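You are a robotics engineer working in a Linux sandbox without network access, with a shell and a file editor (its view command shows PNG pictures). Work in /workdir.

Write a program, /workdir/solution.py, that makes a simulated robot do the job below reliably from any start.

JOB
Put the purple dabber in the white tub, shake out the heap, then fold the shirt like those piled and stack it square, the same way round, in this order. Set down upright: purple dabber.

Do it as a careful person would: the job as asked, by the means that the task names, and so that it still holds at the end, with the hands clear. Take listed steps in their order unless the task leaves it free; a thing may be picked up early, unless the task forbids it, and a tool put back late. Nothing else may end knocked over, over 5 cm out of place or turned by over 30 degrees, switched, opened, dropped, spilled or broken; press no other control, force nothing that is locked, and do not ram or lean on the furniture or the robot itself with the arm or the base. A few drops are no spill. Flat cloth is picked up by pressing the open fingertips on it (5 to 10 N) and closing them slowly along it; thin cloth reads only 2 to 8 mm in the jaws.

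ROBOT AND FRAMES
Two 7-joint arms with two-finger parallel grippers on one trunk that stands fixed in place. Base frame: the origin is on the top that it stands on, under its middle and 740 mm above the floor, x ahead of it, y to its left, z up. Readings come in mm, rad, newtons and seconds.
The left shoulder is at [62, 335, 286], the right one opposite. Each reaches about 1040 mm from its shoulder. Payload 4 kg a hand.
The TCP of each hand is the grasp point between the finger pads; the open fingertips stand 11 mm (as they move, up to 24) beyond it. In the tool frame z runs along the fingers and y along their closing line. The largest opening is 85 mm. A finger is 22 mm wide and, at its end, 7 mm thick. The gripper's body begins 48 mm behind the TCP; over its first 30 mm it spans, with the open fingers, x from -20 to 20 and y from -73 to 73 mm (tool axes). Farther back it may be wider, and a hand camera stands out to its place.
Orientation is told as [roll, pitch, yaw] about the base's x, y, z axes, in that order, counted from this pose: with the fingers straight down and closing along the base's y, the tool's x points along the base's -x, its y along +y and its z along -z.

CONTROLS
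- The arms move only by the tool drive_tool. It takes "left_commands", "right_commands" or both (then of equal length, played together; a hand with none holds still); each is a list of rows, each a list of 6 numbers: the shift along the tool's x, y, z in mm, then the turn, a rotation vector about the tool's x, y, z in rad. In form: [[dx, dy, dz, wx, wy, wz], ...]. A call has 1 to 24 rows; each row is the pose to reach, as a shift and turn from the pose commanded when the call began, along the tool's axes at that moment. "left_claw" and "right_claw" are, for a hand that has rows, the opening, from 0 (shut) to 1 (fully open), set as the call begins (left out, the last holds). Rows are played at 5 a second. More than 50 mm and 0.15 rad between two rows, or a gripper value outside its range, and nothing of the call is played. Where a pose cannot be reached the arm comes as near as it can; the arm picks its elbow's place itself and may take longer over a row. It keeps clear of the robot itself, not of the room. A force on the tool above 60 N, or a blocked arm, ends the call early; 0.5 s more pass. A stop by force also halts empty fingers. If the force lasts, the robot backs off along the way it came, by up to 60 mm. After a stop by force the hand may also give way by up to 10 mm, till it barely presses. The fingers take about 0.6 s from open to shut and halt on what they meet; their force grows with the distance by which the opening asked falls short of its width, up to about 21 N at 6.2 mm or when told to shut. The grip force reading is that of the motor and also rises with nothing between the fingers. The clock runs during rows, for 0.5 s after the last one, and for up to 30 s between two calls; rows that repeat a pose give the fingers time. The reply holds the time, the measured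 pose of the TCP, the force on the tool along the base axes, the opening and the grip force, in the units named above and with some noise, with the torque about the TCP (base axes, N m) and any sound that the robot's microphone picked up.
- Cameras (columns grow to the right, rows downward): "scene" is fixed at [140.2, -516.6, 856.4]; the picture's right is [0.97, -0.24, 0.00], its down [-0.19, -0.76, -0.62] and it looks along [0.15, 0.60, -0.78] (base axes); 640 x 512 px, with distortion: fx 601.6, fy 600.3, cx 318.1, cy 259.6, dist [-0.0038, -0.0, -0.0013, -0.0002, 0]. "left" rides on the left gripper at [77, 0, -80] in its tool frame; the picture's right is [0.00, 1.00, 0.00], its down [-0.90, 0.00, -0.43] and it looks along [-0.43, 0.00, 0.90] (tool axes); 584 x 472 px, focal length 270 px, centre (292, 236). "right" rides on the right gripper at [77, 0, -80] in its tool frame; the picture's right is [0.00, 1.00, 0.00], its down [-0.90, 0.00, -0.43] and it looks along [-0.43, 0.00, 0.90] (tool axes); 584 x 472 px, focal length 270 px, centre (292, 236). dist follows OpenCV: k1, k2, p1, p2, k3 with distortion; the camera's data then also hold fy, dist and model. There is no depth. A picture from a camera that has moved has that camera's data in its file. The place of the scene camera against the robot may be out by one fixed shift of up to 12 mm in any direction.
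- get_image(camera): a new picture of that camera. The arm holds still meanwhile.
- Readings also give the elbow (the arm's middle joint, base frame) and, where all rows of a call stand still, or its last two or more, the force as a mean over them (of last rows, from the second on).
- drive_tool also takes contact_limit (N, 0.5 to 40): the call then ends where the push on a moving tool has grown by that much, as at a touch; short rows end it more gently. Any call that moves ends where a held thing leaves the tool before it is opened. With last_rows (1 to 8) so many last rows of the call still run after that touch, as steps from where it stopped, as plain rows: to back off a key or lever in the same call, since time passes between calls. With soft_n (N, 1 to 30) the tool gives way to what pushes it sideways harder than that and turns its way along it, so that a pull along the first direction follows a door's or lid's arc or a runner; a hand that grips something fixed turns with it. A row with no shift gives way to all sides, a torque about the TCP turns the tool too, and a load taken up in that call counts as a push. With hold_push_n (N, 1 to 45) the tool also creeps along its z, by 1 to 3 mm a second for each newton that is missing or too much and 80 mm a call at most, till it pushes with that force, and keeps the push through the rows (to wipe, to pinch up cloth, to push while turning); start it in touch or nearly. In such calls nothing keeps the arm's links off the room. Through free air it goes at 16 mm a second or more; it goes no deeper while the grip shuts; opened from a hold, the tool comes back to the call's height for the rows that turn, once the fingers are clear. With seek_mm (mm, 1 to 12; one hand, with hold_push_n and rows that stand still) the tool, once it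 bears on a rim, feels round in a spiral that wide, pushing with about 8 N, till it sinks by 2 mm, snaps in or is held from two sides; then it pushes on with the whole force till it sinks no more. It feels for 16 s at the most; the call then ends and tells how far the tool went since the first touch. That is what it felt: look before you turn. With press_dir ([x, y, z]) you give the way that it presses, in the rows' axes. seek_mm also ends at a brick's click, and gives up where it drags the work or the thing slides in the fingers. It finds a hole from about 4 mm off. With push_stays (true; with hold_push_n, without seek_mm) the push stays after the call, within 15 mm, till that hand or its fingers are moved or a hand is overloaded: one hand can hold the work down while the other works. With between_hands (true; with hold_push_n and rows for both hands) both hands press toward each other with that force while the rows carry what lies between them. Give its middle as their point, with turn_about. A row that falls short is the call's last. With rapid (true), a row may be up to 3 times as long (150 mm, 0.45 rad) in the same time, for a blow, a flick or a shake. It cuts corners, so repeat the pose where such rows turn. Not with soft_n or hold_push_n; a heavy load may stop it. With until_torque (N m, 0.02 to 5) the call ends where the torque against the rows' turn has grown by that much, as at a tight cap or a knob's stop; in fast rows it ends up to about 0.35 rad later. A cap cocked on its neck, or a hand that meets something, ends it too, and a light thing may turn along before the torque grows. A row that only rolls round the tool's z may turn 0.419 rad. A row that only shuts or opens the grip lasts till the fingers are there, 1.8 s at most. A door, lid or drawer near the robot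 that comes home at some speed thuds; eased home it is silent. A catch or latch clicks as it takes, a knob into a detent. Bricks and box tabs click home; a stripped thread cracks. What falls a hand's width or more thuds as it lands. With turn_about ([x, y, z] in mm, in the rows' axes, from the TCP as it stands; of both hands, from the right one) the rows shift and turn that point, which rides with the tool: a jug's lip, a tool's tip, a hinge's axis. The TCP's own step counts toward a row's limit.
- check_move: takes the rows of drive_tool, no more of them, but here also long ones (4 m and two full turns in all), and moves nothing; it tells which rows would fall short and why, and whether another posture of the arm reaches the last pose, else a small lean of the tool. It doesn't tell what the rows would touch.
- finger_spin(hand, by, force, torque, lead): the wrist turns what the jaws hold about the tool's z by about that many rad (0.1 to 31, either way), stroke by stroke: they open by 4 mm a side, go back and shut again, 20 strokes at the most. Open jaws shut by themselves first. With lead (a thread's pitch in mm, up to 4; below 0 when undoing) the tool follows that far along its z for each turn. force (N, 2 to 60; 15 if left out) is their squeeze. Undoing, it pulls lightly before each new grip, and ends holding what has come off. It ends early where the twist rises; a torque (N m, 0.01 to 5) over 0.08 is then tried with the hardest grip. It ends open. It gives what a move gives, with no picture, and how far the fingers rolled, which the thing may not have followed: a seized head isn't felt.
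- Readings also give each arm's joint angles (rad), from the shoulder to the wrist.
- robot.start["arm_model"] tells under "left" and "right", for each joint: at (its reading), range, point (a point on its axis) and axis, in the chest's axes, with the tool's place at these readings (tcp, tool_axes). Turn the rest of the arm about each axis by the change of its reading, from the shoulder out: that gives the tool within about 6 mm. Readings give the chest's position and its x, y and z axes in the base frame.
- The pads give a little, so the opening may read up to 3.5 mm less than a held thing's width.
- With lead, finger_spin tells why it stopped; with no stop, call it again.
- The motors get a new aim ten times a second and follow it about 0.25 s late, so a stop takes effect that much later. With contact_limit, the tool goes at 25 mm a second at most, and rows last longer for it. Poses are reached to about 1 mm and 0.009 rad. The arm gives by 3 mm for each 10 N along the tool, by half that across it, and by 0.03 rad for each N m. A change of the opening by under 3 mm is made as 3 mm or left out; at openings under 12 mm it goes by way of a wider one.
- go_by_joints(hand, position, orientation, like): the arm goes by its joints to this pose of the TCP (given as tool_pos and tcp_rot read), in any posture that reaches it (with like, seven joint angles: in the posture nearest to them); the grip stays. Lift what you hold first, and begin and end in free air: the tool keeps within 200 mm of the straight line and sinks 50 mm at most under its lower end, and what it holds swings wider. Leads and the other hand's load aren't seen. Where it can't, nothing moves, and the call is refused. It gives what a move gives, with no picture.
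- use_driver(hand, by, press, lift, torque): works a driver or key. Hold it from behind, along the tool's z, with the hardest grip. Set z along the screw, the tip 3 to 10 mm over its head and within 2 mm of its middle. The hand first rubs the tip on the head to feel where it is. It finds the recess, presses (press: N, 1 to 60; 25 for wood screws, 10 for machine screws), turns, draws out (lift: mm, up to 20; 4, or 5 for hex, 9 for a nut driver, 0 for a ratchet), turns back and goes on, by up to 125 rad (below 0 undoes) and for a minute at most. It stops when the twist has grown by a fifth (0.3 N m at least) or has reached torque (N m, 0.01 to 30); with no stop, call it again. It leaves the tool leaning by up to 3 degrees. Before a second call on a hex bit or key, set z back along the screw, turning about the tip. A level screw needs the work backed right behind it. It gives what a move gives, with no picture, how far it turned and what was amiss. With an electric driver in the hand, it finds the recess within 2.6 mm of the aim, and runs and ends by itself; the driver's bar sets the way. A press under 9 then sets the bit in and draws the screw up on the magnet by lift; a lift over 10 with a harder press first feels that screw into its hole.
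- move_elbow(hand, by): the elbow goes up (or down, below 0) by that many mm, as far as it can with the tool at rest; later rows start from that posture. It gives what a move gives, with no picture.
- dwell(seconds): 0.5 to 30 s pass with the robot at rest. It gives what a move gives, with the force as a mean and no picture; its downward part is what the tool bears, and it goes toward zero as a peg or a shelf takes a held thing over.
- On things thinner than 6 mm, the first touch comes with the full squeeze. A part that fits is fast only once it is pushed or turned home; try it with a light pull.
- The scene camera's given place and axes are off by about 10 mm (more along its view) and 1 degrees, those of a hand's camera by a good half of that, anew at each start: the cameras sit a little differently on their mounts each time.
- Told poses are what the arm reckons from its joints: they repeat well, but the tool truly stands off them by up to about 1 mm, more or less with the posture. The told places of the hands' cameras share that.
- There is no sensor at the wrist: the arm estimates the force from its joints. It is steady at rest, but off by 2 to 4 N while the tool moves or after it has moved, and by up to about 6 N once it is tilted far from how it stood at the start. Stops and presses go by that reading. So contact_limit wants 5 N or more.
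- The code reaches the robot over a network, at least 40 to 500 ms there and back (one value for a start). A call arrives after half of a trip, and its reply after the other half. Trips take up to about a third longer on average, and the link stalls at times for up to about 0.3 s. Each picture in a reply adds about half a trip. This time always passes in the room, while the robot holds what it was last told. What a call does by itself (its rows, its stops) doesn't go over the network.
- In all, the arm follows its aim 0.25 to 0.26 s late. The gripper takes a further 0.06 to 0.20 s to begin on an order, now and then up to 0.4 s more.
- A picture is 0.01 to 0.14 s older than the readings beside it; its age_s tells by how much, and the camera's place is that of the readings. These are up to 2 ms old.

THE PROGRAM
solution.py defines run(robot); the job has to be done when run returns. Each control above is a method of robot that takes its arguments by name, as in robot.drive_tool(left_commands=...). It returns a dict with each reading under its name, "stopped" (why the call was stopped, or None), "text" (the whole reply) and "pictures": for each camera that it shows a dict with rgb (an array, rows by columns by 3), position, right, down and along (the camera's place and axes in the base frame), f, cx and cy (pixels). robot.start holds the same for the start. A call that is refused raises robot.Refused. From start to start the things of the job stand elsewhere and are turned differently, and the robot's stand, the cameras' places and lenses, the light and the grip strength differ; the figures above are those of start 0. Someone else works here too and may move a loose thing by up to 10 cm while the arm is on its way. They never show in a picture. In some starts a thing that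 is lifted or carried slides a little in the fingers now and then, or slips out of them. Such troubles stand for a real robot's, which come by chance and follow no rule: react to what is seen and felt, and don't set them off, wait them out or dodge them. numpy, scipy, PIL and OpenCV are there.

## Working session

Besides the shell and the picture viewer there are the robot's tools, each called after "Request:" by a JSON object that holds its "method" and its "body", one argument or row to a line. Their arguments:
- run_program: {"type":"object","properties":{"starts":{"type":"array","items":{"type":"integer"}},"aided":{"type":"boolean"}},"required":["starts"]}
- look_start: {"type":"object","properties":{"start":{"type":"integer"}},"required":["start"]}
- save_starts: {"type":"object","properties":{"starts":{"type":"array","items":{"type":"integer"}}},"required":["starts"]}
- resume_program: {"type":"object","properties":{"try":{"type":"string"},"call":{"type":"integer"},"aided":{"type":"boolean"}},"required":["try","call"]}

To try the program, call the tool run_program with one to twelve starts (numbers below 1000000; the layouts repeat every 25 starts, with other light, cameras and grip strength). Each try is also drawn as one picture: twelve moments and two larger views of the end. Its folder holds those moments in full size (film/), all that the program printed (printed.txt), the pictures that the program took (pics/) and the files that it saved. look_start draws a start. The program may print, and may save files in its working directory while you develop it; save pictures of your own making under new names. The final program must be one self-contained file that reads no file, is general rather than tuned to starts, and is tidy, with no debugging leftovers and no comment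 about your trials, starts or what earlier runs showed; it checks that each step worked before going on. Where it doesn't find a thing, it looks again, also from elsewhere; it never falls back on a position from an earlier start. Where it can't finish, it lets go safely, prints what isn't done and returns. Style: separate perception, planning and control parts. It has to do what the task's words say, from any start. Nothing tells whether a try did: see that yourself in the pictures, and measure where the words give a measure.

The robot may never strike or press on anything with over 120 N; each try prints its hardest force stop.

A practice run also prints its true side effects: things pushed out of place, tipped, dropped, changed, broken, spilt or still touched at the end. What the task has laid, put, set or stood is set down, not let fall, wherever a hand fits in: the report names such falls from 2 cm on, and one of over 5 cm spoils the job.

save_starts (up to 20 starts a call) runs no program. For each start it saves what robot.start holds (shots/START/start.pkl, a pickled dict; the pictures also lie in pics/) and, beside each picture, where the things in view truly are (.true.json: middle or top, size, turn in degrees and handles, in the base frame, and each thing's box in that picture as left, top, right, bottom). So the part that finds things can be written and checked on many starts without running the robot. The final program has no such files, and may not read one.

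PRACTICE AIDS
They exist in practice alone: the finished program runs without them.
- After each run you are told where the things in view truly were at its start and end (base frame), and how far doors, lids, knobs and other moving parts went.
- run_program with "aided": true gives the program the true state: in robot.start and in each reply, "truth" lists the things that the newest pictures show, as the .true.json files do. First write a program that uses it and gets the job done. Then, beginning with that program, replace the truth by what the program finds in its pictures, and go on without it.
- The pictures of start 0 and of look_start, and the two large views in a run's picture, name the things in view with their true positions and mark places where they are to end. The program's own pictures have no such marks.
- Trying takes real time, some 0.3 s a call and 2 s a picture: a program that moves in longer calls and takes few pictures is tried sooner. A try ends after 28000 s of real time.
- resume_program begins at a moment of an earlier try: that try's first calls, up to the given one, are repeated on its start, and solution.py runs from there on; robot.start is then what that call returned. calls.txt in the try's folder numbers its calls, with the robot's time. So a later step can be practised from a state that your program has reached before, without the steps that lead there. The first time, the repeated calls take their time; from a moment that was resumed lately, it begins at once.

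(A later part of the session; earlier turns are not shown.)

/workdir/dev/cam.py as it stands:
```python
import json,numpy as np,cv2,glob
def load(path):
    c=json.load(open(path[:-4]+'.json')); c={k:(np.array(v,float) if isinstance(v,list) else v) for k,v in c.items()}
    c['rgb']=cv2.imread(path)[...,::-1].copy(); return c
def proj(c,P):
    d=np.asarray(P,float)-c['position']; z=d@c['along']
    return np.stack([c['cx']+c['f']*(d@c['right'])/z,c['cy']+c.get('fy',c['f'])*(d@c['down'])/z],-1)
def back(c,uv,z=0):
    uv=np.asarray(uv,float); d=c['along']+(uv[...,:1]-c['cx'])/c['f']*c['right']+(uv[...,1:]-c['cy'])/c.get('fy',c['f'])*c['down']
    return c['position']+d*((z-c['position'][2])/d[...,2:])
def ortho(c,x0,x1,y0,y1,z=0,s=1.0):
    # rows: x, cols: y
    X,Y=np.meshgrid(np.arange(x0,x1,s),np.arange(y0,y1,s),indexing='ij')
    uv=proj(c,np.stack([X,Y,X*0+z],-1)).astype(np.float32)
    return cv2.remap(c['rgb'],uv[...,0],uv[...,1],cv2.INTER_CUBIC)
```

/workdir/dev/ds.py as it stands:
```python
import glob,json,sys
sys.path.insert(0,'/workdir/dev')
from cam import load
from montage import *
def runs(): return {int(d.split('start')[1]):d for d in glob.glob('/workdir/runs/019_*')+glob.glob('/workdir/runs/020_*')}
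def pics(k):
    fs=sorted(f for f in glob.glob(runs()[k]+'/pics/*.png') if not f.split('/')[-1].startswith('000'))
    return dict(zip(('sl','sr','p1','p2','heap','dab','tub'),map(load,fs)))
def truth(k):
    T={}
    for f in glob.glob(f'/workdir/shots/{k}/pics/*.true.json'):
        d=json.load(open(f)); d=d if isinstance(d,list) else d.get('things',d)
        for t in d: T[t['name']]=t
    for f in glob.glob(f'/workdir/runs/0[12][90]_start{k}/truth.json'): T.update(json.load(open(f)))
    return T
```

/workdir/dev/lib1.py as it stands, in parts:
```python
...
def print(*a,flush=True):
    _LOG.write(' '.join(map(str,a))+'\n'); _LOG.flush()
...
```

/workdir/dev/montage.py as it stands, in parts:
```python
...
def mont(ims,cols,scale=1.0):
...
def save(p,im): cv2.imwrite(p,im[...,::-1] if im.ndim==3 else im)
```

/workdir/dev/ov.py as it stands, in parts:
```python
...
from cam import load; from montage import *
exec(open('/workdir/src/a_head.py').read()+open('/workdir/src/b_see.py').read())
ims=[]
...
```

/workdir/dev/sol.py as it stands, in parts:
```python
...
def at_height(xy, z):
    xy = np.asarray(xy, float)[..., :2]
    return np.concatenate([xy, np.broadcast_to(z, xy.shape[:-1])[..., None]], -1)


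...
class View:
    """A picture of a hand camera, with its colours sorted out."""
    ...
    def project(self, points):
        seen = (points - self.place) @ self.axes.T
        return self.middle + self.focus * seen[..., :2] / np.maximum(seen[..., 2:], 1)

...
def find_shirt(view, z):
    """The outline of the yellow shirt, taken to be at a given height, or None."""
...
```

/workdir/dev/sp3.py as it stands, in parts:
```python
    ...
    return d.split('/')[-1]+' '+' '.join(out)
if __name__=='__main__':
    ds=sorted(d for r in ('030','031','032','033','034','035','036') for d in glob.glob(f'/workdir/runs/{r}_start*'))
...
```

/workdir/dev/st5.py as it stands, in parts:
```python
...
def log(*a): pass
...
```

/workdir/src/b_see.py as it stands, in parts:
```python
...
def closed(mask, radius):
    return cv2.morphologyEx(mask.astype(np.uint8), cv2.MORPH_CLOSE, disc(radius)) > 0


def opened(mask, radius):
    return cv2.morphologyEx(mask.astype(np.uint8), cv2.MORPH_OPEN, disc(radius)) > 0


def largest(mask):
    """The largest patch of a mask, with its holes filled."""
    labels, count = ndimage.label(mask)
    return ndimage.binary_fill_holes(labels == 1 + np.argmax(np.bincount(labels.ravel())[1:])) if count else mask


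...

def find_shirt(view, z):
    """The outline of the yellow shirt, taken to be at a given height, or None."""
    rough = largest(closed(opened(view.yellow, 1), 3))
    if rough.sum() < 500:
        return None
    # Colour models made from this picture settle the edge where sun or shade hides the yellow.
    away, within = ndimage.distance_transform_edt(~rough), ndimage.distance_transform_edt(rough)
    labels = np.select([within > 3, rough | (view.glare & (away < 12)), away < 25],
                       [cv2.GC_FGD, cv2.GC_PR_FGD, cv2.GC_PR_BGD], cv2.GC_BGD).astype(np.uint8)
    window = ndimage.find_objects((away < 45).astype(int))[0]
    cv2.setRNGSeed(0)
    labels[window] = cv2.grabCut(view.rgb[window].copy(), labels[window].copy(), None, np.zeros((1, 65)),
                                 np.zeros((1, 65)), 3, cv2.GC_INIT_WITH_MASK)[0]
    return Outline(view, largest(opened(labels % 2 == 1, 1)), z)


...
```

View /workdir/viz/s.png

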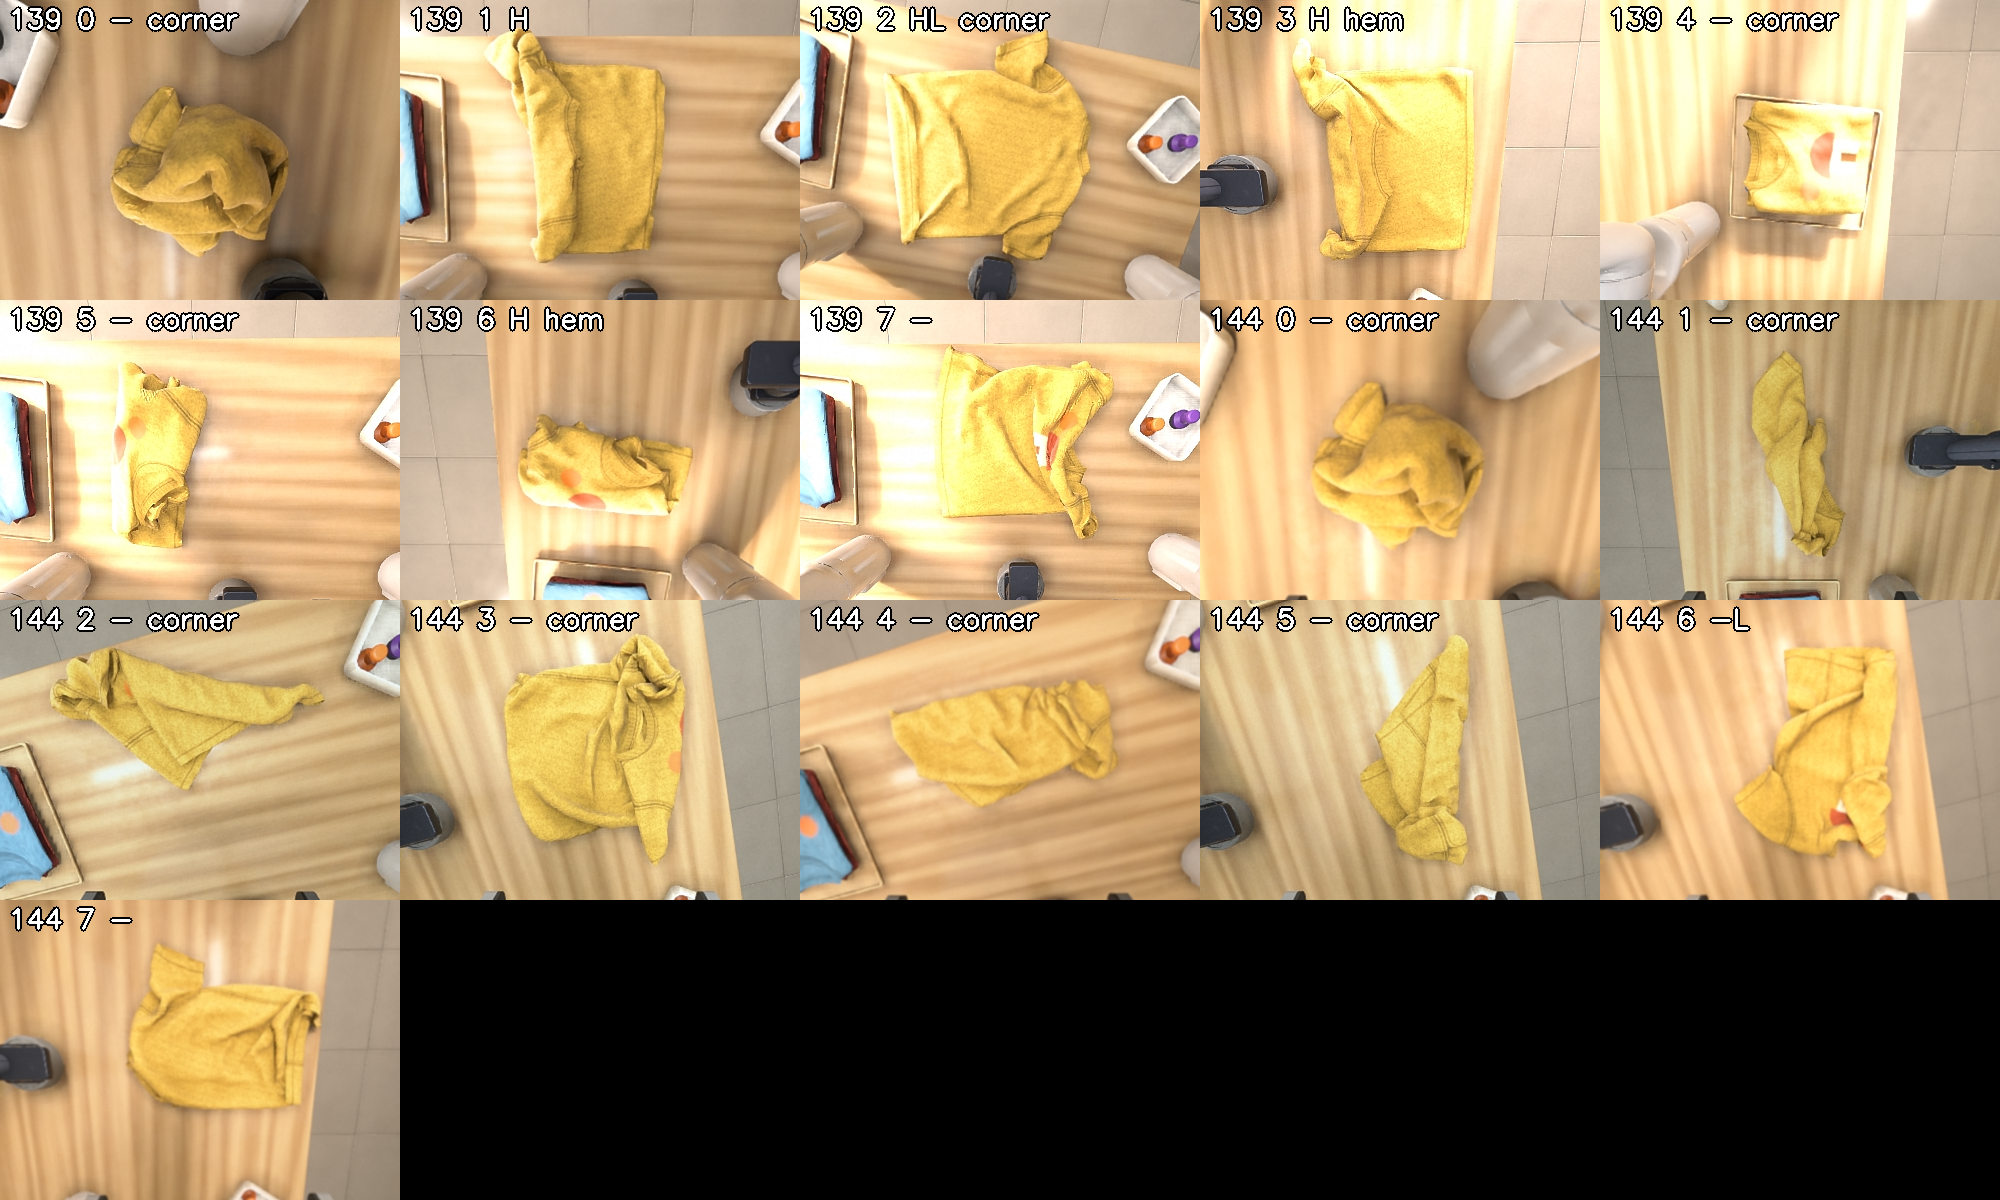

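```bash
cd /workdir/dev && grep -n -B8 -A6 "^packet_error" ../runs/039_start139/log.txt | cut -c1-260; echo; grep -n -B14 -A8 "^trouble stopped" ../runs/039_start144/log.txt | cut -c1-260; cat fin.py pk.py
```

```text
196-#139 pat<stack<fold_and_stack t=323.0 (2553s cpu 35) L(332 512 142) w30.0 F(-1 -0 -0) e51 R(321 366 144) w30.5 F(1 1 -2) e19  
197-#140 follow<travel<look t=325.0 (2557s cpu 35) L(298 434 268) w85.2 F(-1 -0 -1) e27 R(368 176 200) w85.2 F(-0 0 -2) e39  
198-#141 follow<travel<look t=326.6 (2558s cpu 35) L(277 382 337) w85.2 F(2 1 -1) e31 R(400 50 224) w85.2 F(1 2 0) e38  
199-#142 picture<look<locate<see_shirt get_image {'camera': 'left'}
200-   truth {'centre': [295, 452, 58], 'corners': [[399, 538, 52], [193, 547, 55], [177, 374, 55], [390, 365, 71]], 'top_z': 78, 'own_corners': [[204, 430, 47], [211, 471, 47], [276, 418, 66], [284, 451, 51]], 'lies_open': 0.28, 'neck': [188, 466, 52]}
201-frame Frame(origin=array([396., 434.]), heading=174.7682113647461) area 24157 cut False roof None
202-   sides [  67.   48.   42. -102. -102.  -99.  -97.  -68.] [75. 82. 85. 87. 88. 88. 87. 45.]
203-   ends [ 75.  74.  81. 101. 107. 105.  99. 108. 113.  51.  16.   8.  74.] [212. 216. 226. 216. 211. 208. 210. 213. 217. 219. 212. 213. 195.]
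204:packet_error 49.23791269463268
205-trouble the shirt does not lie neatly on the pile
206-#143 set_jaws<let_go<put_down t=327.8 (2561s cpu 35) L(277 382 337) w85.2 F(2 1 -1) e32 R(400 50 223) w85.2 F(1 3 0) e38  
207-#144 follow<travel<look t=329.6 (2563s cpu 35) L(277 391 480) w85.2 F(0 1 -2) e29 R(400 50 223) w85.2 F(1 3 0) e38  
208-#145 picture<look<locate<see_shirt get_image {'camera': 'left'}
209-   truth {'centre': [295, 452, 58], 'corners': [[399, 538, 52], [193, 547, 55], [177, 374, 55], [390, 365, 71]], 'top_z': 78, 'own_corners': [[204, 430, 47], [211, 471, 47], [276, 418, 66], [284, 451, 51]], 'lies_open': 0.28, 'neck': [188, 466, 52]}
210-hem None roof None area 26122.629522751784

57-#27 follow<travel<pinch t=68.0 (115s cpu 8) L(119 -125 112) w41.5 F(1 -0 -1) e67 R(221 -277 114) w41.5 F(-2 -1 1) e32  
58-#28 raise_elbows<follow<travel<pinch t=69.2 (116s cpu 8) L(119 -125 112) w41.5 F(1 0 -2) e54 R(220 -277 114) w41.5 F(-2 -1 1) e32  
59-#29 pinch<hang_by_corners<shake_out t=70.4 (139s cpu 8) L(119 -126 23) w41.5 F(1 -2 0) e41 R(220 -277 26) w42.5 F(-2 0 11) e27  
60-#30 set_jaws<pinch<hang_by_corners t=76.0 (310s cpu 8) L(118 -127 25) w5.3 F(-1 -0 3) e40 R(219 -277 28) w6.0 F(-6 1 15) e27  
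61-#31 follow<carry<stretch_and_shake t=78.8 (383s cpu 9) L(107 -31 401) w4.3 F(0 -1 -2) e25 R(241 -251 401) w6.0 F(0 -0 1) e32  
62-#32 follow<carry<stretch_and_shake t=81.7 (441s cpu 9) L(234 232 503) w4.3 F(-2 0 -1) e59 R(141 -123 504) w5.5 F(-0 1 0) e150  
63-#33 raise_elbows<follow<carry<stretch_and_shake t=83.5 (473s cpu 9) L(234 232 503) w4.3 F(-1 0 -1) e58 R(142 -124 504) w5.5 F(-1 -0 1) e75  
64-#34 stretch<stretch_and_shake<hang_by_corners t=84.3 (482s cpu 9) L(236 238 503) w4.3 F(-1 1 -1) e64 R(140 -130 504) w5.5 F(-2 1 1) e77  
65-#35 stretch<stretch_and_shake<hang_by_corners t=85.2 (492s cpu 9) L(237 245 504) w4.3 F(-1 1 -2) e69 R(138 -137 504) w5.5 F(-0 -0 1) e81  
66-#36 stretch<stretch_and_shake<hang_by_corners t=86.0 (510s cpu 9) L(238 251 504) w4.3 F(0 0 -2) e74 R(137 -143 503) w5.5 F(0 1 0) e82  
67-#37 stretch<stretch_and_shake<hang_by_corners t=86.8 (521s cpu 9) L(240 257 504) w4.3 F(0 -2 -2) e80 R(135 -150 504) w5.5 F(-0 2 -1) e82  
68-#38 stretch<stretch_and_shake<hang_by_corners t=87.6 (536s cpu 9) L(242 263 503) w4.3 F(0 -2 -3) e84 R(134 -156 504) w5.5 F(-0 2 -0) e80  
69-#39 stretch<stretch_and_shake<hang_by_corners t=88.4 (547s cpu 9) L(244 270 504) w4.3 F(-0 -2 -3) e90 R(132 -163 504) w5.5 F(0 3 1) e81  
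70-#40 stretch<stretch_and_shake<hang_by_corners t=89.4 (562s cpu 9) L(245 276 504) w0.0 F(0 -1 -3) e97 R(131 -170 503) w5.5 F(-1 -0 1) e76 stopped in row 1 (left hand): the held thing left the tool; the commanded pose is now the measured one ['stopped in row 
71:trouble stopped in row 1 (left hand): the held thing left the tool; the commanded pose is now the measured one
72-#41 set_jaws<put_down<fold_and_stack t=90.6 (574s cpu 9) L(245 276 504) w42.0 F(0 -1 -2) e97 R(131 -170 503) w5.5 F(-1 0 1) e77  
73-#42 follow<put_down<fold_and_stack t=94.6 (611s cpu 10) L(400 212 224) w42.0 F(-0 0 -2) e37 R(191 -167 582) w5.5 F(-1 1 1) e30  
74-#43 follow<put_down<fold_and_stack t=97.8 (640s cpu 10) L(400 328 223) w42.0 F(0 -1 -0) e41 R(276 -54 354) w5.5 F(-1 -1 1) e9  
75-#44 follow<put_down<fold_and_stack t=100.8 (675s cpu 10) L(399 571 224) w42.0 F(0 -1 -1) e88 R(235 190 53) w5.3 F(-2 -0 0) e68  
76-#45 raise_elbows<follow<put_down<fold_and_stack t=102.3 (692s cpu 10) L(399 571 224) w42.0 F(0 0 -1) e59 R(234 190 54) w5.3 F(-2 -1 0) e69  
77-#46 raise_elbows<follow<put_down<fold_and_stack t=103.4 (705s cpu 10) L(399 571 224) w42.0 F(0 0 -1) e59 R(234 190 54) w5.3 F(-2 -0 -0) e49  
78-#47 set_jaws<let_go<put_down t=104.5 (722s cpu 10) L(399 571 224) w42.0 F(0 0 -1) e59 R(234 190 54) w42.5 F(-2 -0 -0) e50  
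79-#48 rise<let_go<put_down t=106.0 (733s cpu 10) L(399 571 224) w42.0 F(0 0 -1) e59 R(234 189 164) w42.5 F(-1 0 0) e48  
import sys,glob,os,re
from cam import *; from montage import *
# fin.py run starts... : last hand picture, top view about the pile, with the pile's outline
ims=[]
for s in sys.argv[2:]:
    d=f'/workdir/runs/{sys.argv[1]}_start{s}' if '_' not in s else f'/workdir/runs/{s}'
    fs=sorted(glob.glob(d+'/pics/*_left.png')+glob.glob(d+'/pics/*_right.png'))
    l=[x for x in open(d+'/log.txt') if 'find_pile' in x and 'Block' in x][-1]
    m=re.search(r'origin=\(\[ *([-\d.]+), *([-\d.]+)\]\), heading=\(?([-\d.]+)',l); x,y,h=map(float,m.groups())
    sc=0.6; R=190
    import json
    def off(f):
        c=json.load(open(f[:-3]+'json')); return np.hypot(c['position'][0]-x,c['position'][1]-y)
    fs=[f for f in fs[-3:] if off(f)<330] or fs
    im=ortho(load(fs[-1]),int(x)-R,int(x)+R,int(y)-R,int(y)+R,60,sc).copy()
    n=im.shape[0]; M=cv2.getRotationMatrix2D((n/2,n/2),-h,1); im=cv2.warpAffine(im,M,(n,n))
    for g,c in ((0,(0,0,255)),(25,(255,0,0))):
        cv2.rectangle(im,(int(n/2-(94.5+g)/sc),int(n/2-(114.5+g)/sc)),(int(n/2+(94.5+g)/sc),int(n/2+(114.5+g)/sc)),c,1)
    ims.append(lab(im,s))
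save('/workdir/viz/t.png',mont(ims,min(len(ims),4),0.6))
"""pk.py RUN: the final packet in the true pile frame"""
import sys,re,glob,ast,json,os,numpy as np
from ds import truth
np.set_printoptions(precision=0,suppress=True,linewidth=220)
EXTRA={12:([308,315],103),20:([307,424],81),21:([308,401],92),23:([377,433],103),16:([382,431],87),7:([283,477],82),9:([316,421],97)}
rows=[]
for d in sorted(glob.glob(f'/workdir/runs/{sys.argv[1]}_start*')):
    k=int(d.split('start')[1]); t=truth(k%25).get('folded blue painting shirt'); c,yaw=(t['centre'][:2],t['yaw']) if t else EXTRA.get(k%25,(None,0))
    L=open(d+'/log.txt').read().split('\n'); i=[i for i,l in enumerate(L) if l.startswith('packet_error')]
    if not i or c is None: print(k,'-'); continue
    i=i[-1]; T=[ast.literal_eval(l[9:].strip()) for l in L[:i] if l.startswith('   truth')]
    h=np.radians(yaw+90); A=np.array([[np.cos(h),np.sin(h)],[-np.sin(h),np.cos(h)]]); f=lambda p:(np.atleast_2d(p)[:,:2]-c)@A.T
    x,y,hh=map(float,re.search(r'\[ *([-\d.]+), *([-\d.]+)\]\), heading=(?:np.float64\()?([-\d.]+)',L[i-3]).groups()); o=f([x,y])[0]+[114.5,0]
    E=np.array(re.findall(r'-?\d+',L[i-1]),float).reshape(2,-1); S=np.array(re.findall(r'-?\d+',L[i-2]),float).reshape(2,-1)
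    s=f'{k} frame off {o} {hh-yaw-90:+.0f}deg | seen: fold {np.median(E[0]):.0f} min {E[0].min():.0f} tips {E[1].max():.0f} right {np.median(S[0]):.0f} {S[0].min():.0f} left {np.median(S[1]):.0f} {S[1].max():.0f} err {float(L[i].split()[1]):.0f}'
    r=[*o,np.median(E[0]),E[1].max(),np.median(S[0]),np.median(S[1])]
    if T:
        T=T[-1]; C=f(T['corners']); C=C[np.argsort(C[:,0])]; s+=f" | true: ends {C[:2,0].mean():.0f} {C[2:,0].mean():.0f} sides {np.sort(C[:,1])} mid {f(T['centre'])[0]} neck {f(T['neck'])[0]} top {T['top_z']}"
        r+=[C[:2,0].mean(),C[2:,0].mean(),*f(T['centre'])[0],*f(T['neck'])[0],T['top_z']]
    print(s); rows.append(r)
print('mean',np.mean(rows,0),'\nsd',np.std(rows,0))
```

```bash
cd /workdir/dev && cat > g1.py <<'E'
import glob,sys,numpy as np,cv2
from cam import load; from montage import *
from sol import *
d='/workdir/runs/039_start139'
fs=sorted(f for f in glob.glob(d+'/pics/*.png') if not f.split('/')[-1].startswith('000'))
n=-1; ims=[]
for l in open(d+'/log.txt'):
    if ' get_image ' in l: n+=1
    if l.startswith('packet_error'): break
for f in fs[n-1:n+2]:
    print(f)
    v=View(load(f),np.zeros(3),[]); o=find_shirt(v,60); im=v.rgb.copy()
    m=np.zeros_like(im); m[v.yellow]=(255,255,0); m[v.red]=(255,0,0); m[v.glare&~v.yellow&~v.red]=(120,120,255)
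    cv2.polylines(im,[np.int32(v.project(at_height(o.points,60)))],True,(0,0,255),1)
    ims+=[cv2.resize(x[:300,92:492],None,fx=1.6,fy=1.6) for x in (v.rgb,im,m)]
save('/workdir/viz/s.png',mont(ims,3))
E
python3 g1.py; cat st5.py | head -50
```

```text
/workdir/runs/039_start139/pics/153_right.png
/workdir/runs/039_start139/pics/175_left.png
/workdir/runs/039_start139/pics/178_left.png
import sys,glob; sys.path.insert(0,'/workdir/dev')
from cam import load; from montage import *
def log(*a): pass
exec(''.join(open(f'/workdir/src/{n}.py').read() for n in('a_head','b_see')).replace("self.glare =","self.level = wood; self.raw = tan; self.glare ="))
ims=[]
for f in sys.argv[1:]:
    v=View(load(f),np.zeros(3),[]); im=v.rgb.copy(); im2=im.copy(); im2[v.wood]=(255,0,0); im2[v.white]=(0,0,255); im2[v.yellow]=(0,255,0)
    g=cv2.applyColorMap(np.uint8(np.clip(v.raw*2,0,255)),cv2.COLORMAP_JET)[...,::-1]
    ims+=[lab(im,f'{f[-14:]} {v.level:.0f}'),im2,np.ascontiguousarray(g)]
save('/workdir/viz/s.png',mont(ims,3,0.8))
```

View /workdir/viz/s.png

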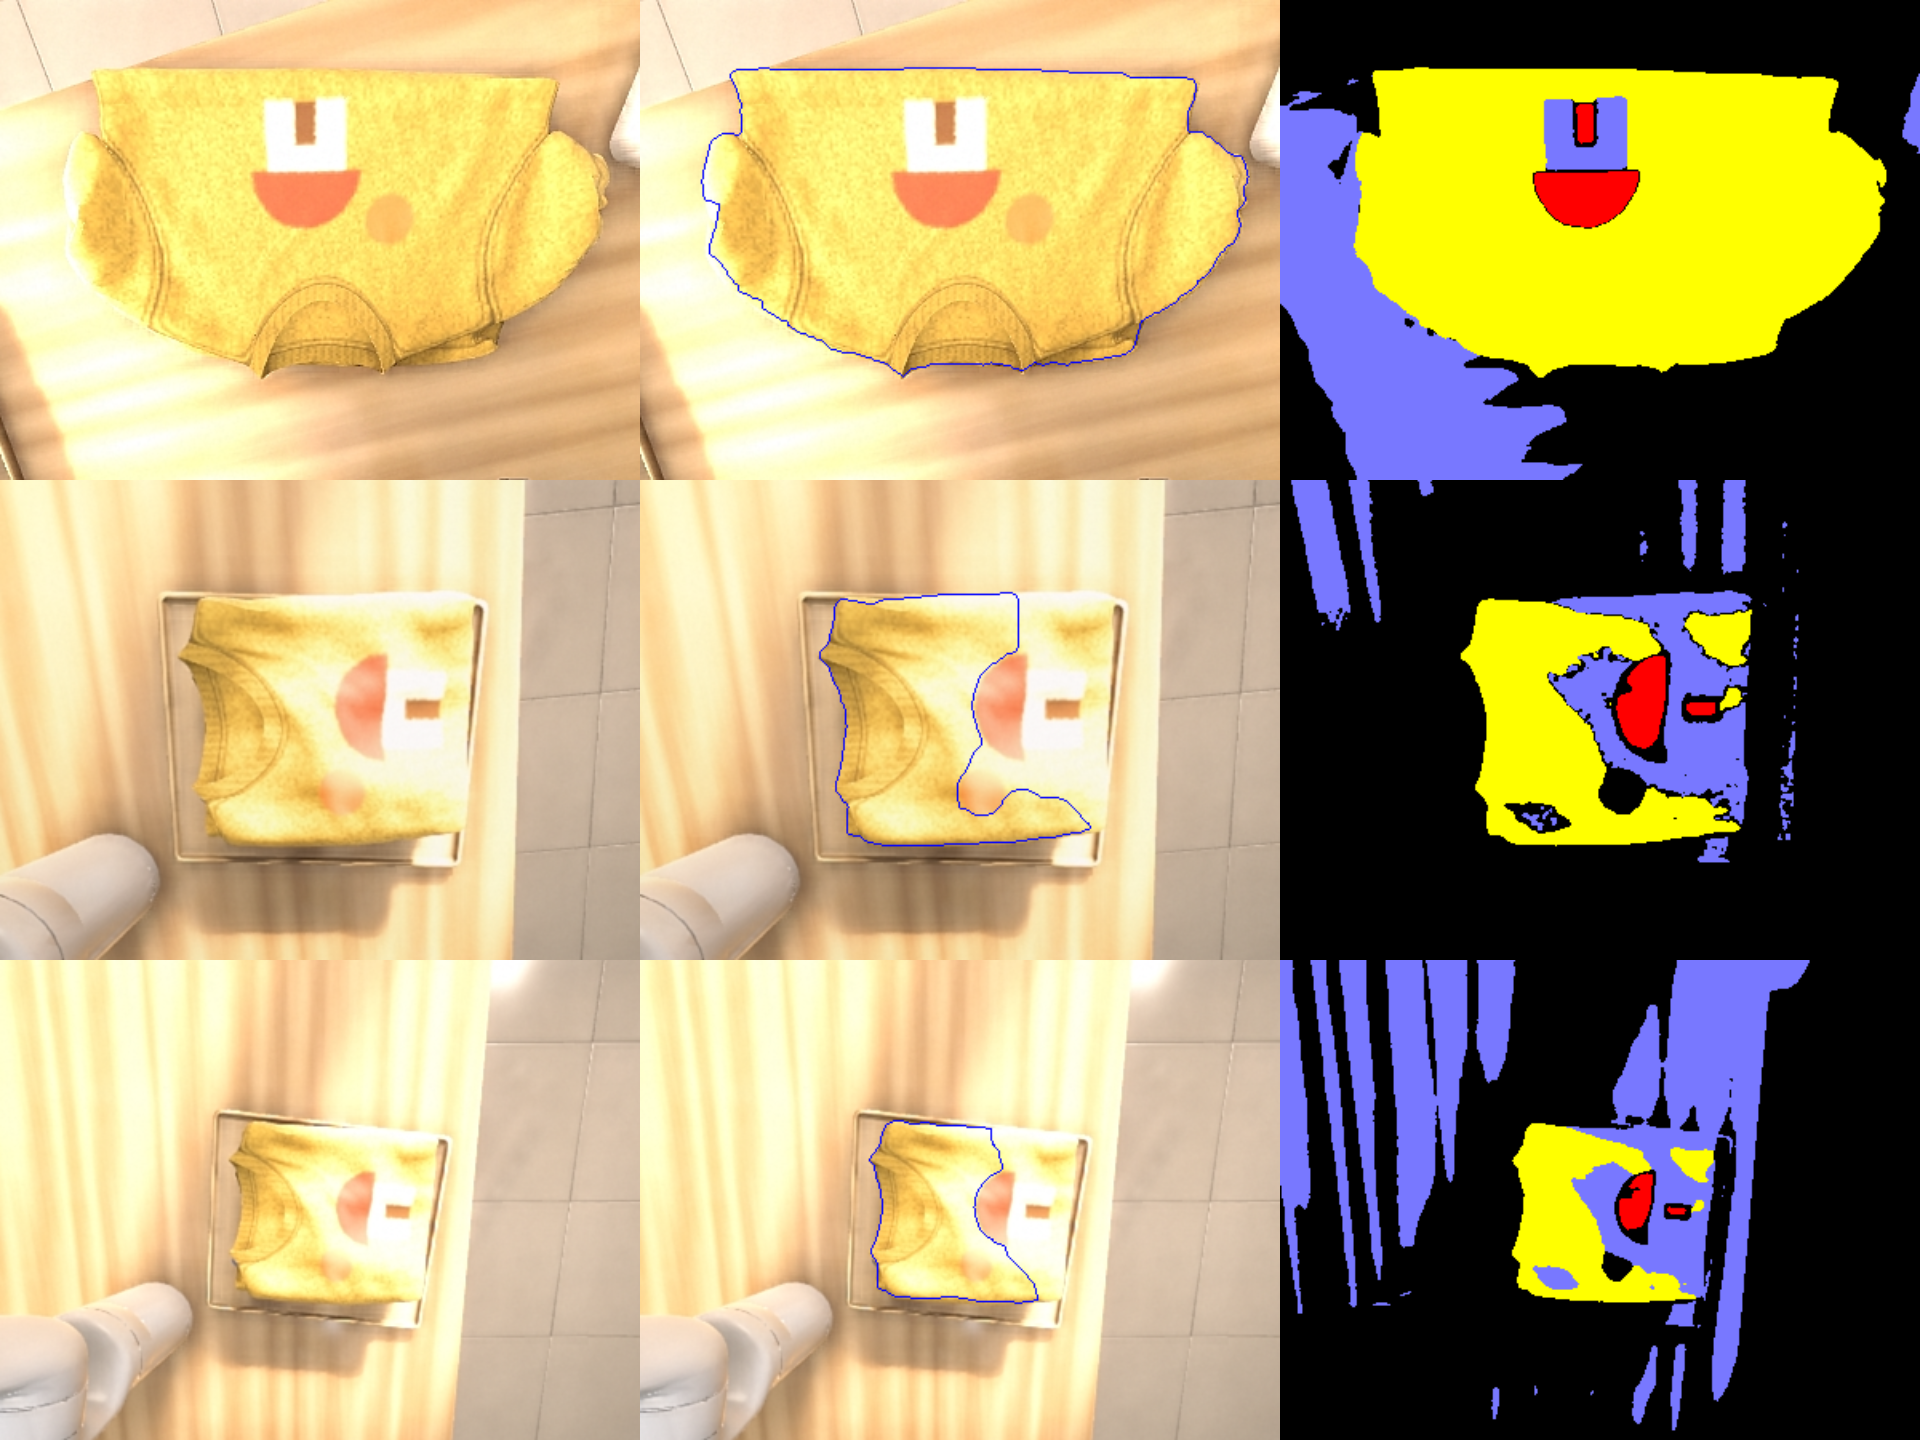

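```bash
cd /workdir && cp -r src src_v6_039 && python3 - <<'E'
p='src/b_see.py'; s=open(p).read()
s=s.replace('''def find_shirt(view, z):
    """The outline of the yellow shirt, taken to be at a given height, or None."""
    rough = largest(closed(opened(view.yellow, 1), 3))
''','''def bleached_cloth(view):
    """The patches of glare that have mostly cloth round them."""
    labels, count = ndimage.label(opened(view.glare & ~view.yellow, 2))
    rims = ndimage.grey_dilation(labels, 7) * (labels == 0)
    cloth, wood = (np.bincount(rims[part], minlength=count + 1) for part in (view.yellow | view.red, ~closed(view.yellow | view.red | (labels > 0), 3)))
    return (cloth > wood)[labels] & (labels > 0)


def find_shirt(view, z):
    """The outline of the yellow shirt, taken to be at a given height, or None."""
    rough = largest(closed(opened(view.yellow, 1) | bleached_cloth(view), 3))
''')
open(p,'w').write(s)
E
cd dev; ls -l sol.py; cat > g2.py <<'E'
import glob,sys,numpy as np,cv2,pickle,types
from cam import load; from montage import *
from multiprocessing import Pool
def mod(d):
    m=types.ModuleType(d); sys.modules[d]=m; exec(''.join(open(f'/workdir/{d}/{n}.py').read() for n in('a_head','b_see')),m.__dict__); return m
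A,B=mod('src_v6_039'),mod('src')
def files(d):
    fs=sorted(f for f in glob.glob(d+'/pics/*.png') if not f.split('/')[-1].startswith('000'))
    try: L=[l for l in open(d+'/log.txt',errors='ignore') if ' get_image ' in l]
    except Exception: return []
    return [f for f,l in zip(fs,L) if 'see_shirt' in l or 'survey' in l] if len(L)==len(fs) else []
def one(f):
    p=load(f); v=B.View(p,np.zeros(3),[])
    if (v.glare&~v.yellow).sum()<30: return 0,0,f,None
    a,b=A.find_shirt(A.View(p,np.zeros(3),[]),3),B.find_shirt(v,3)
    if a is None or b is None: return (0 if a is b else 999),0,f,None
    d=max(B.spatial.cKDTree(x.points).query(y.points)[0].max() for x,y in((a,b),(b,a)))
    im=v.rgb.copy()
    for o,c in((a,(255,0,0)),(b,(0,0,255))): cv2.polylines(im,[np.int32(v.project(B.at_height(o.points,3)))],True,c,1)
    c=v.project(B.at_height(b.place,3)).astype(int); x=int(np.clip(c[0]-190,0,204)); y=int(np.clip(c[1]-150,0,172))
    return d,(v.glare&~v.yellow).sum(),f,lab(np.ascontiguousarray(im[y:y+300,x:x+380]),f"{f.split('/')[-3].replace('_start',' ')} {d:.0f}")
if __name__=='__main__':
    fs=sum((files(d) for d in sorted(glob.glob('/workdir/runs/0[23]*_start*'))),[])
    with Pool(4) as p: R=p.map(one,fs,8)
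    R.sort(key=lambda r:-r[0]); print(len(R),'with glare',sum(r[1]>0 for r in R),'changed >3',sum(r[0]>3 for r in R))
    for r in R[:30]: print('%.0f %d %s'%r[:3])
    save('/workdir/viz/s.png',mont([r[3] for r in R if r[3] is not None][:20],5))
E
time timeout 560 python3 g2.py
```

```text
-rw-r--r-- 1 agent agent 79233 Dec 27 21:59 sol.py
1114 with glare 818 changed >3 24
194 3681 /workdir/runs/032_start103/pics/177_right.png
169 879 /workdir/runs/032_start103/pics/179_right.png
114 48458 /workdir/runs/032_start117/pics/136_left.png
41 39404 /workdir/runs/038_start139/pics/323_left.png
23 5214 /workdir/runs/032_start103/pics/213_right.png
20 1387 /workdir/runs/038_start144/pics/167_right.png
16 49696 /workdir/runs/038_start139/pics/724_right.png
11 24542 /workdir/runs/038_start139/pics/279_left.png
10 58284 /workdir/runs/038_start139/pics/108_right.png
10 12880 /workdir/runs/026_start0/pics/054_left.png
6 39417 /workdir/runs/038_start139/pics/413_right.png
6 12082 /workdir/runs/032_start117/pics/407_left.png
5 38148 /workdir/runs/032_start117/pics/196_left.png
5 39606 /workdir/runs/038_start135/pics/098_right.png
5 53974 /workdir/runs/038_start139/pics/237_right.png
5 2143 /workdir/runs/032_start101/pics/152_right.png
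5 424 /workdir/runs/032_start101/pics/165_left.png
4 20071 /workdir/runs/032_start101/pics/312_right.png
4 7467 /workdir/runs/032_start117/pics/124_left.png
4 5723 /workdir/runs/031_start112/pics/006_right.png
4 16957 /workdir/runs/038_start139/pics/849_left.png
4 50343 /workdir/runs/038_start139/pics/630_right.png
4 26339 /workdir/runs/038_start139/pics/201_left.png
3 2464 /workdir/runs/032_start102/pics/277_right.png
3 17700 /workdir/runs/039_start139/pics/087_left.png
3 6535 /workdir/runs/032_start101/pics/344_right.png
3 53036 /workdir/runs/032_start117/pics/134_left.png
3 253 /workdir/runs/032_start101/pics/328_left.png
2 23334 /workdir/runs/039_start139/pics/218_left.png
2 23197 /workdir/runs/038_start139/pics/655_left.png
real	2m57.079s
user	5m44.884s
sys	0m3.071s
```

View /workdir/viz/s.png

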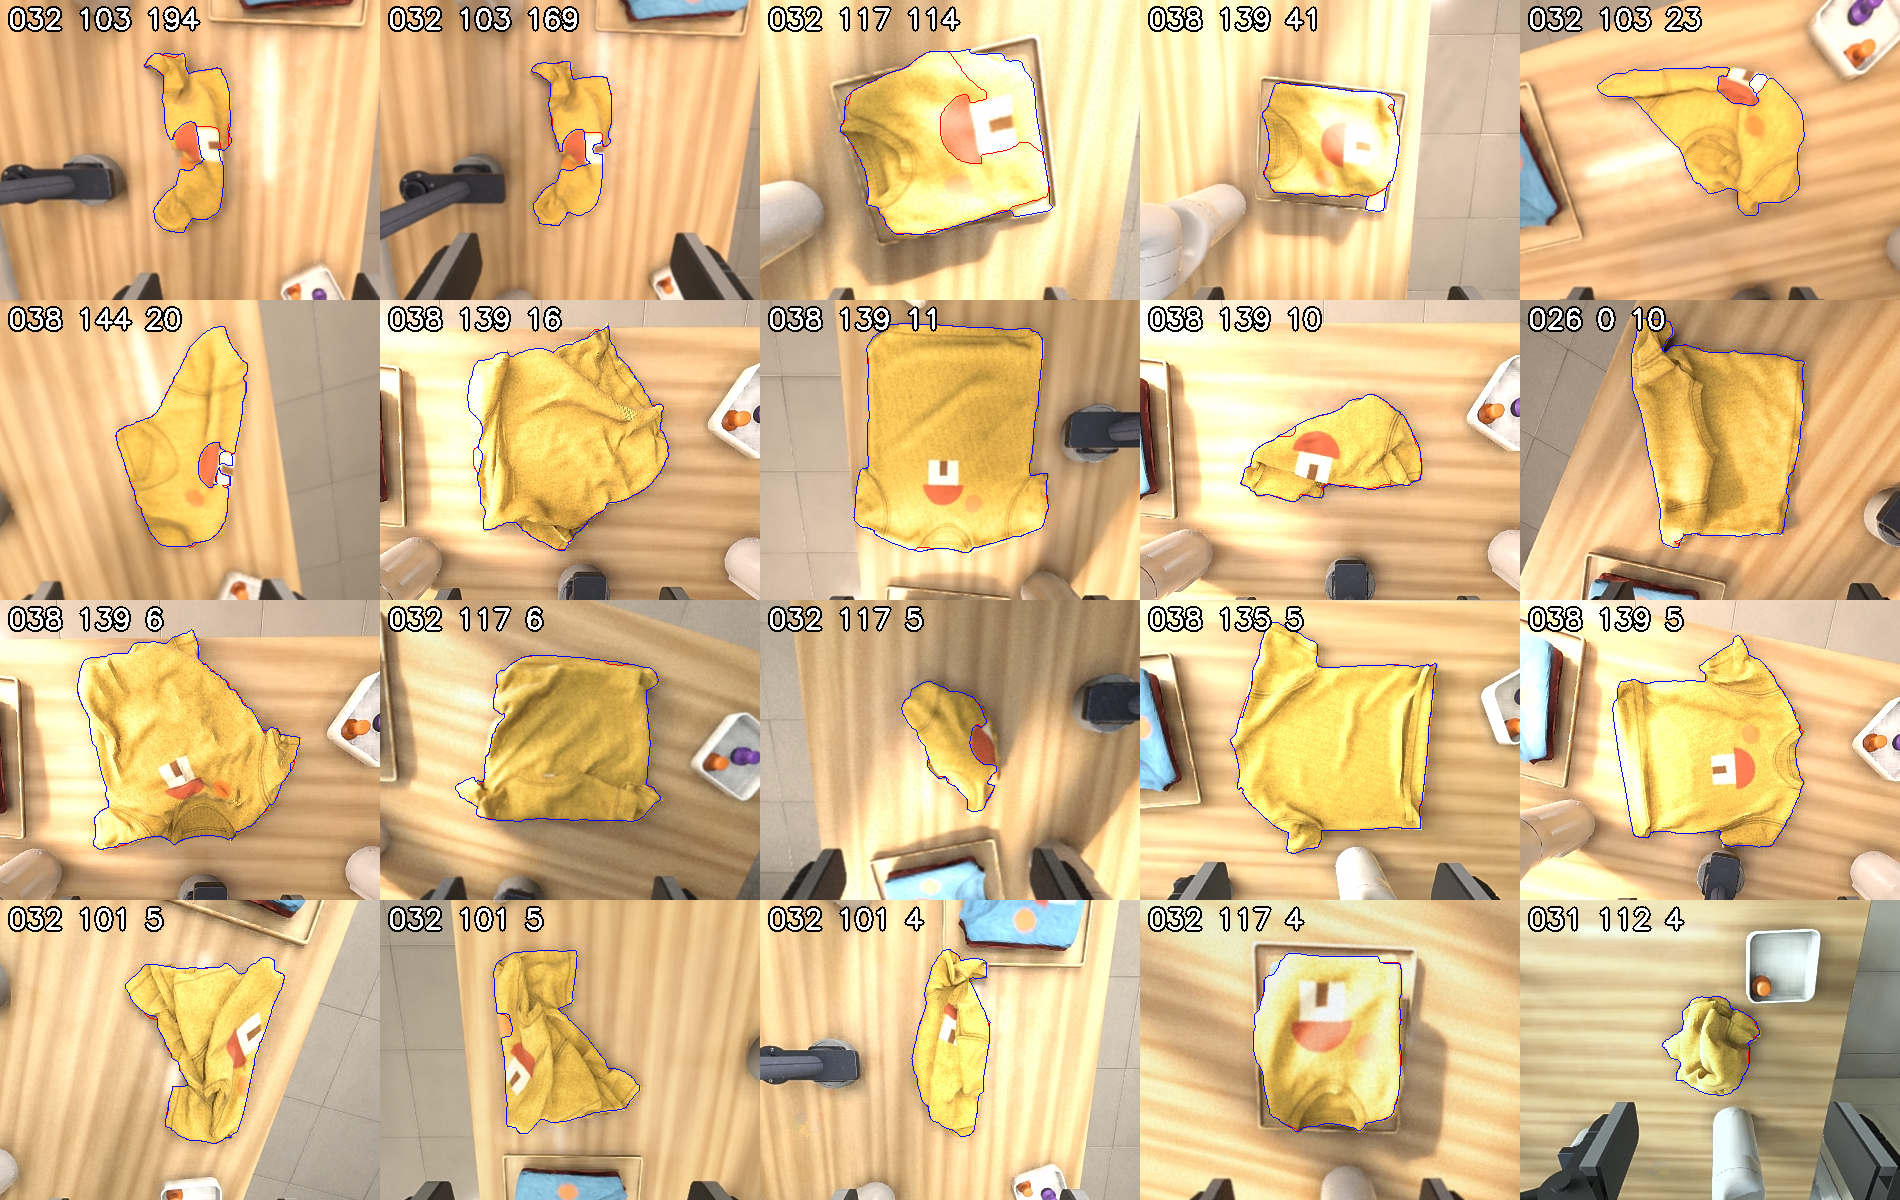

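```bash
cd /workdir/dev && cat > g3.py <<'E'
import sys,numpy as np,cv2,types
from cam import load; from montage import *
def mod(d):
    m=types.ModuleType(d); sys.modules[d]=m; exec(''.join(open(f'/workdir/{d}/{n}.py').read() for n in('a_head','b_see')),m.__dict__); return m
A,B=mod('src_v6_039'),mod('src')
FS='039_start139/pics/175_left 039_start139/pics/178_left 032_start117/pics/136_left 032_start117/pics/134_left 038_start139/pics/323_left 039_start139/pics/153_right 032_start103/pics/179_right 038_start139/pics/724_right 038_start139/pics/279_left 038_start144/pics/167_right'.split()
ims=[]
for f in FS:
    p=load(f'/workdir/runs/{f}.png'); v=B.View(p,np.zeros(3),[])
    a,b=A.find_shirt(A.View(p,np.zeros(3),[]),3),B.find_shirt(v,3)
    im=v.rgb.copy()
    for o,c in((a,(255,0,0)),(b,(0,0,255))): cv2.polylines(im,[np.int32(v.project(B.at_height(o.points,3)))],True,c,1)
    m=np.zeros_like(im); m[v.glare]=(120,120,255); m[B.bleached_cloth(v)]=(0,255,0); m[v.yellow]=(255,255,0); m[v.red]=(255,0,0)
    c=v.project(B.at_height(b.place,3)).astype(int); x=int(np.clip(c[0]-190,0,204)); y=int(np.clip(c[1]-150,0,172))
    ims+=[lab(np.ascontiguousarray(q[y:y+300,x:x+380]),f"{f[:3]} {f[9:12]} {b.roof is not None}") for q in(im,m)]
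save('/workdir/viz/s.png',mont(ims,4))
E
python3 g3.py
```

```text
(no output)
```

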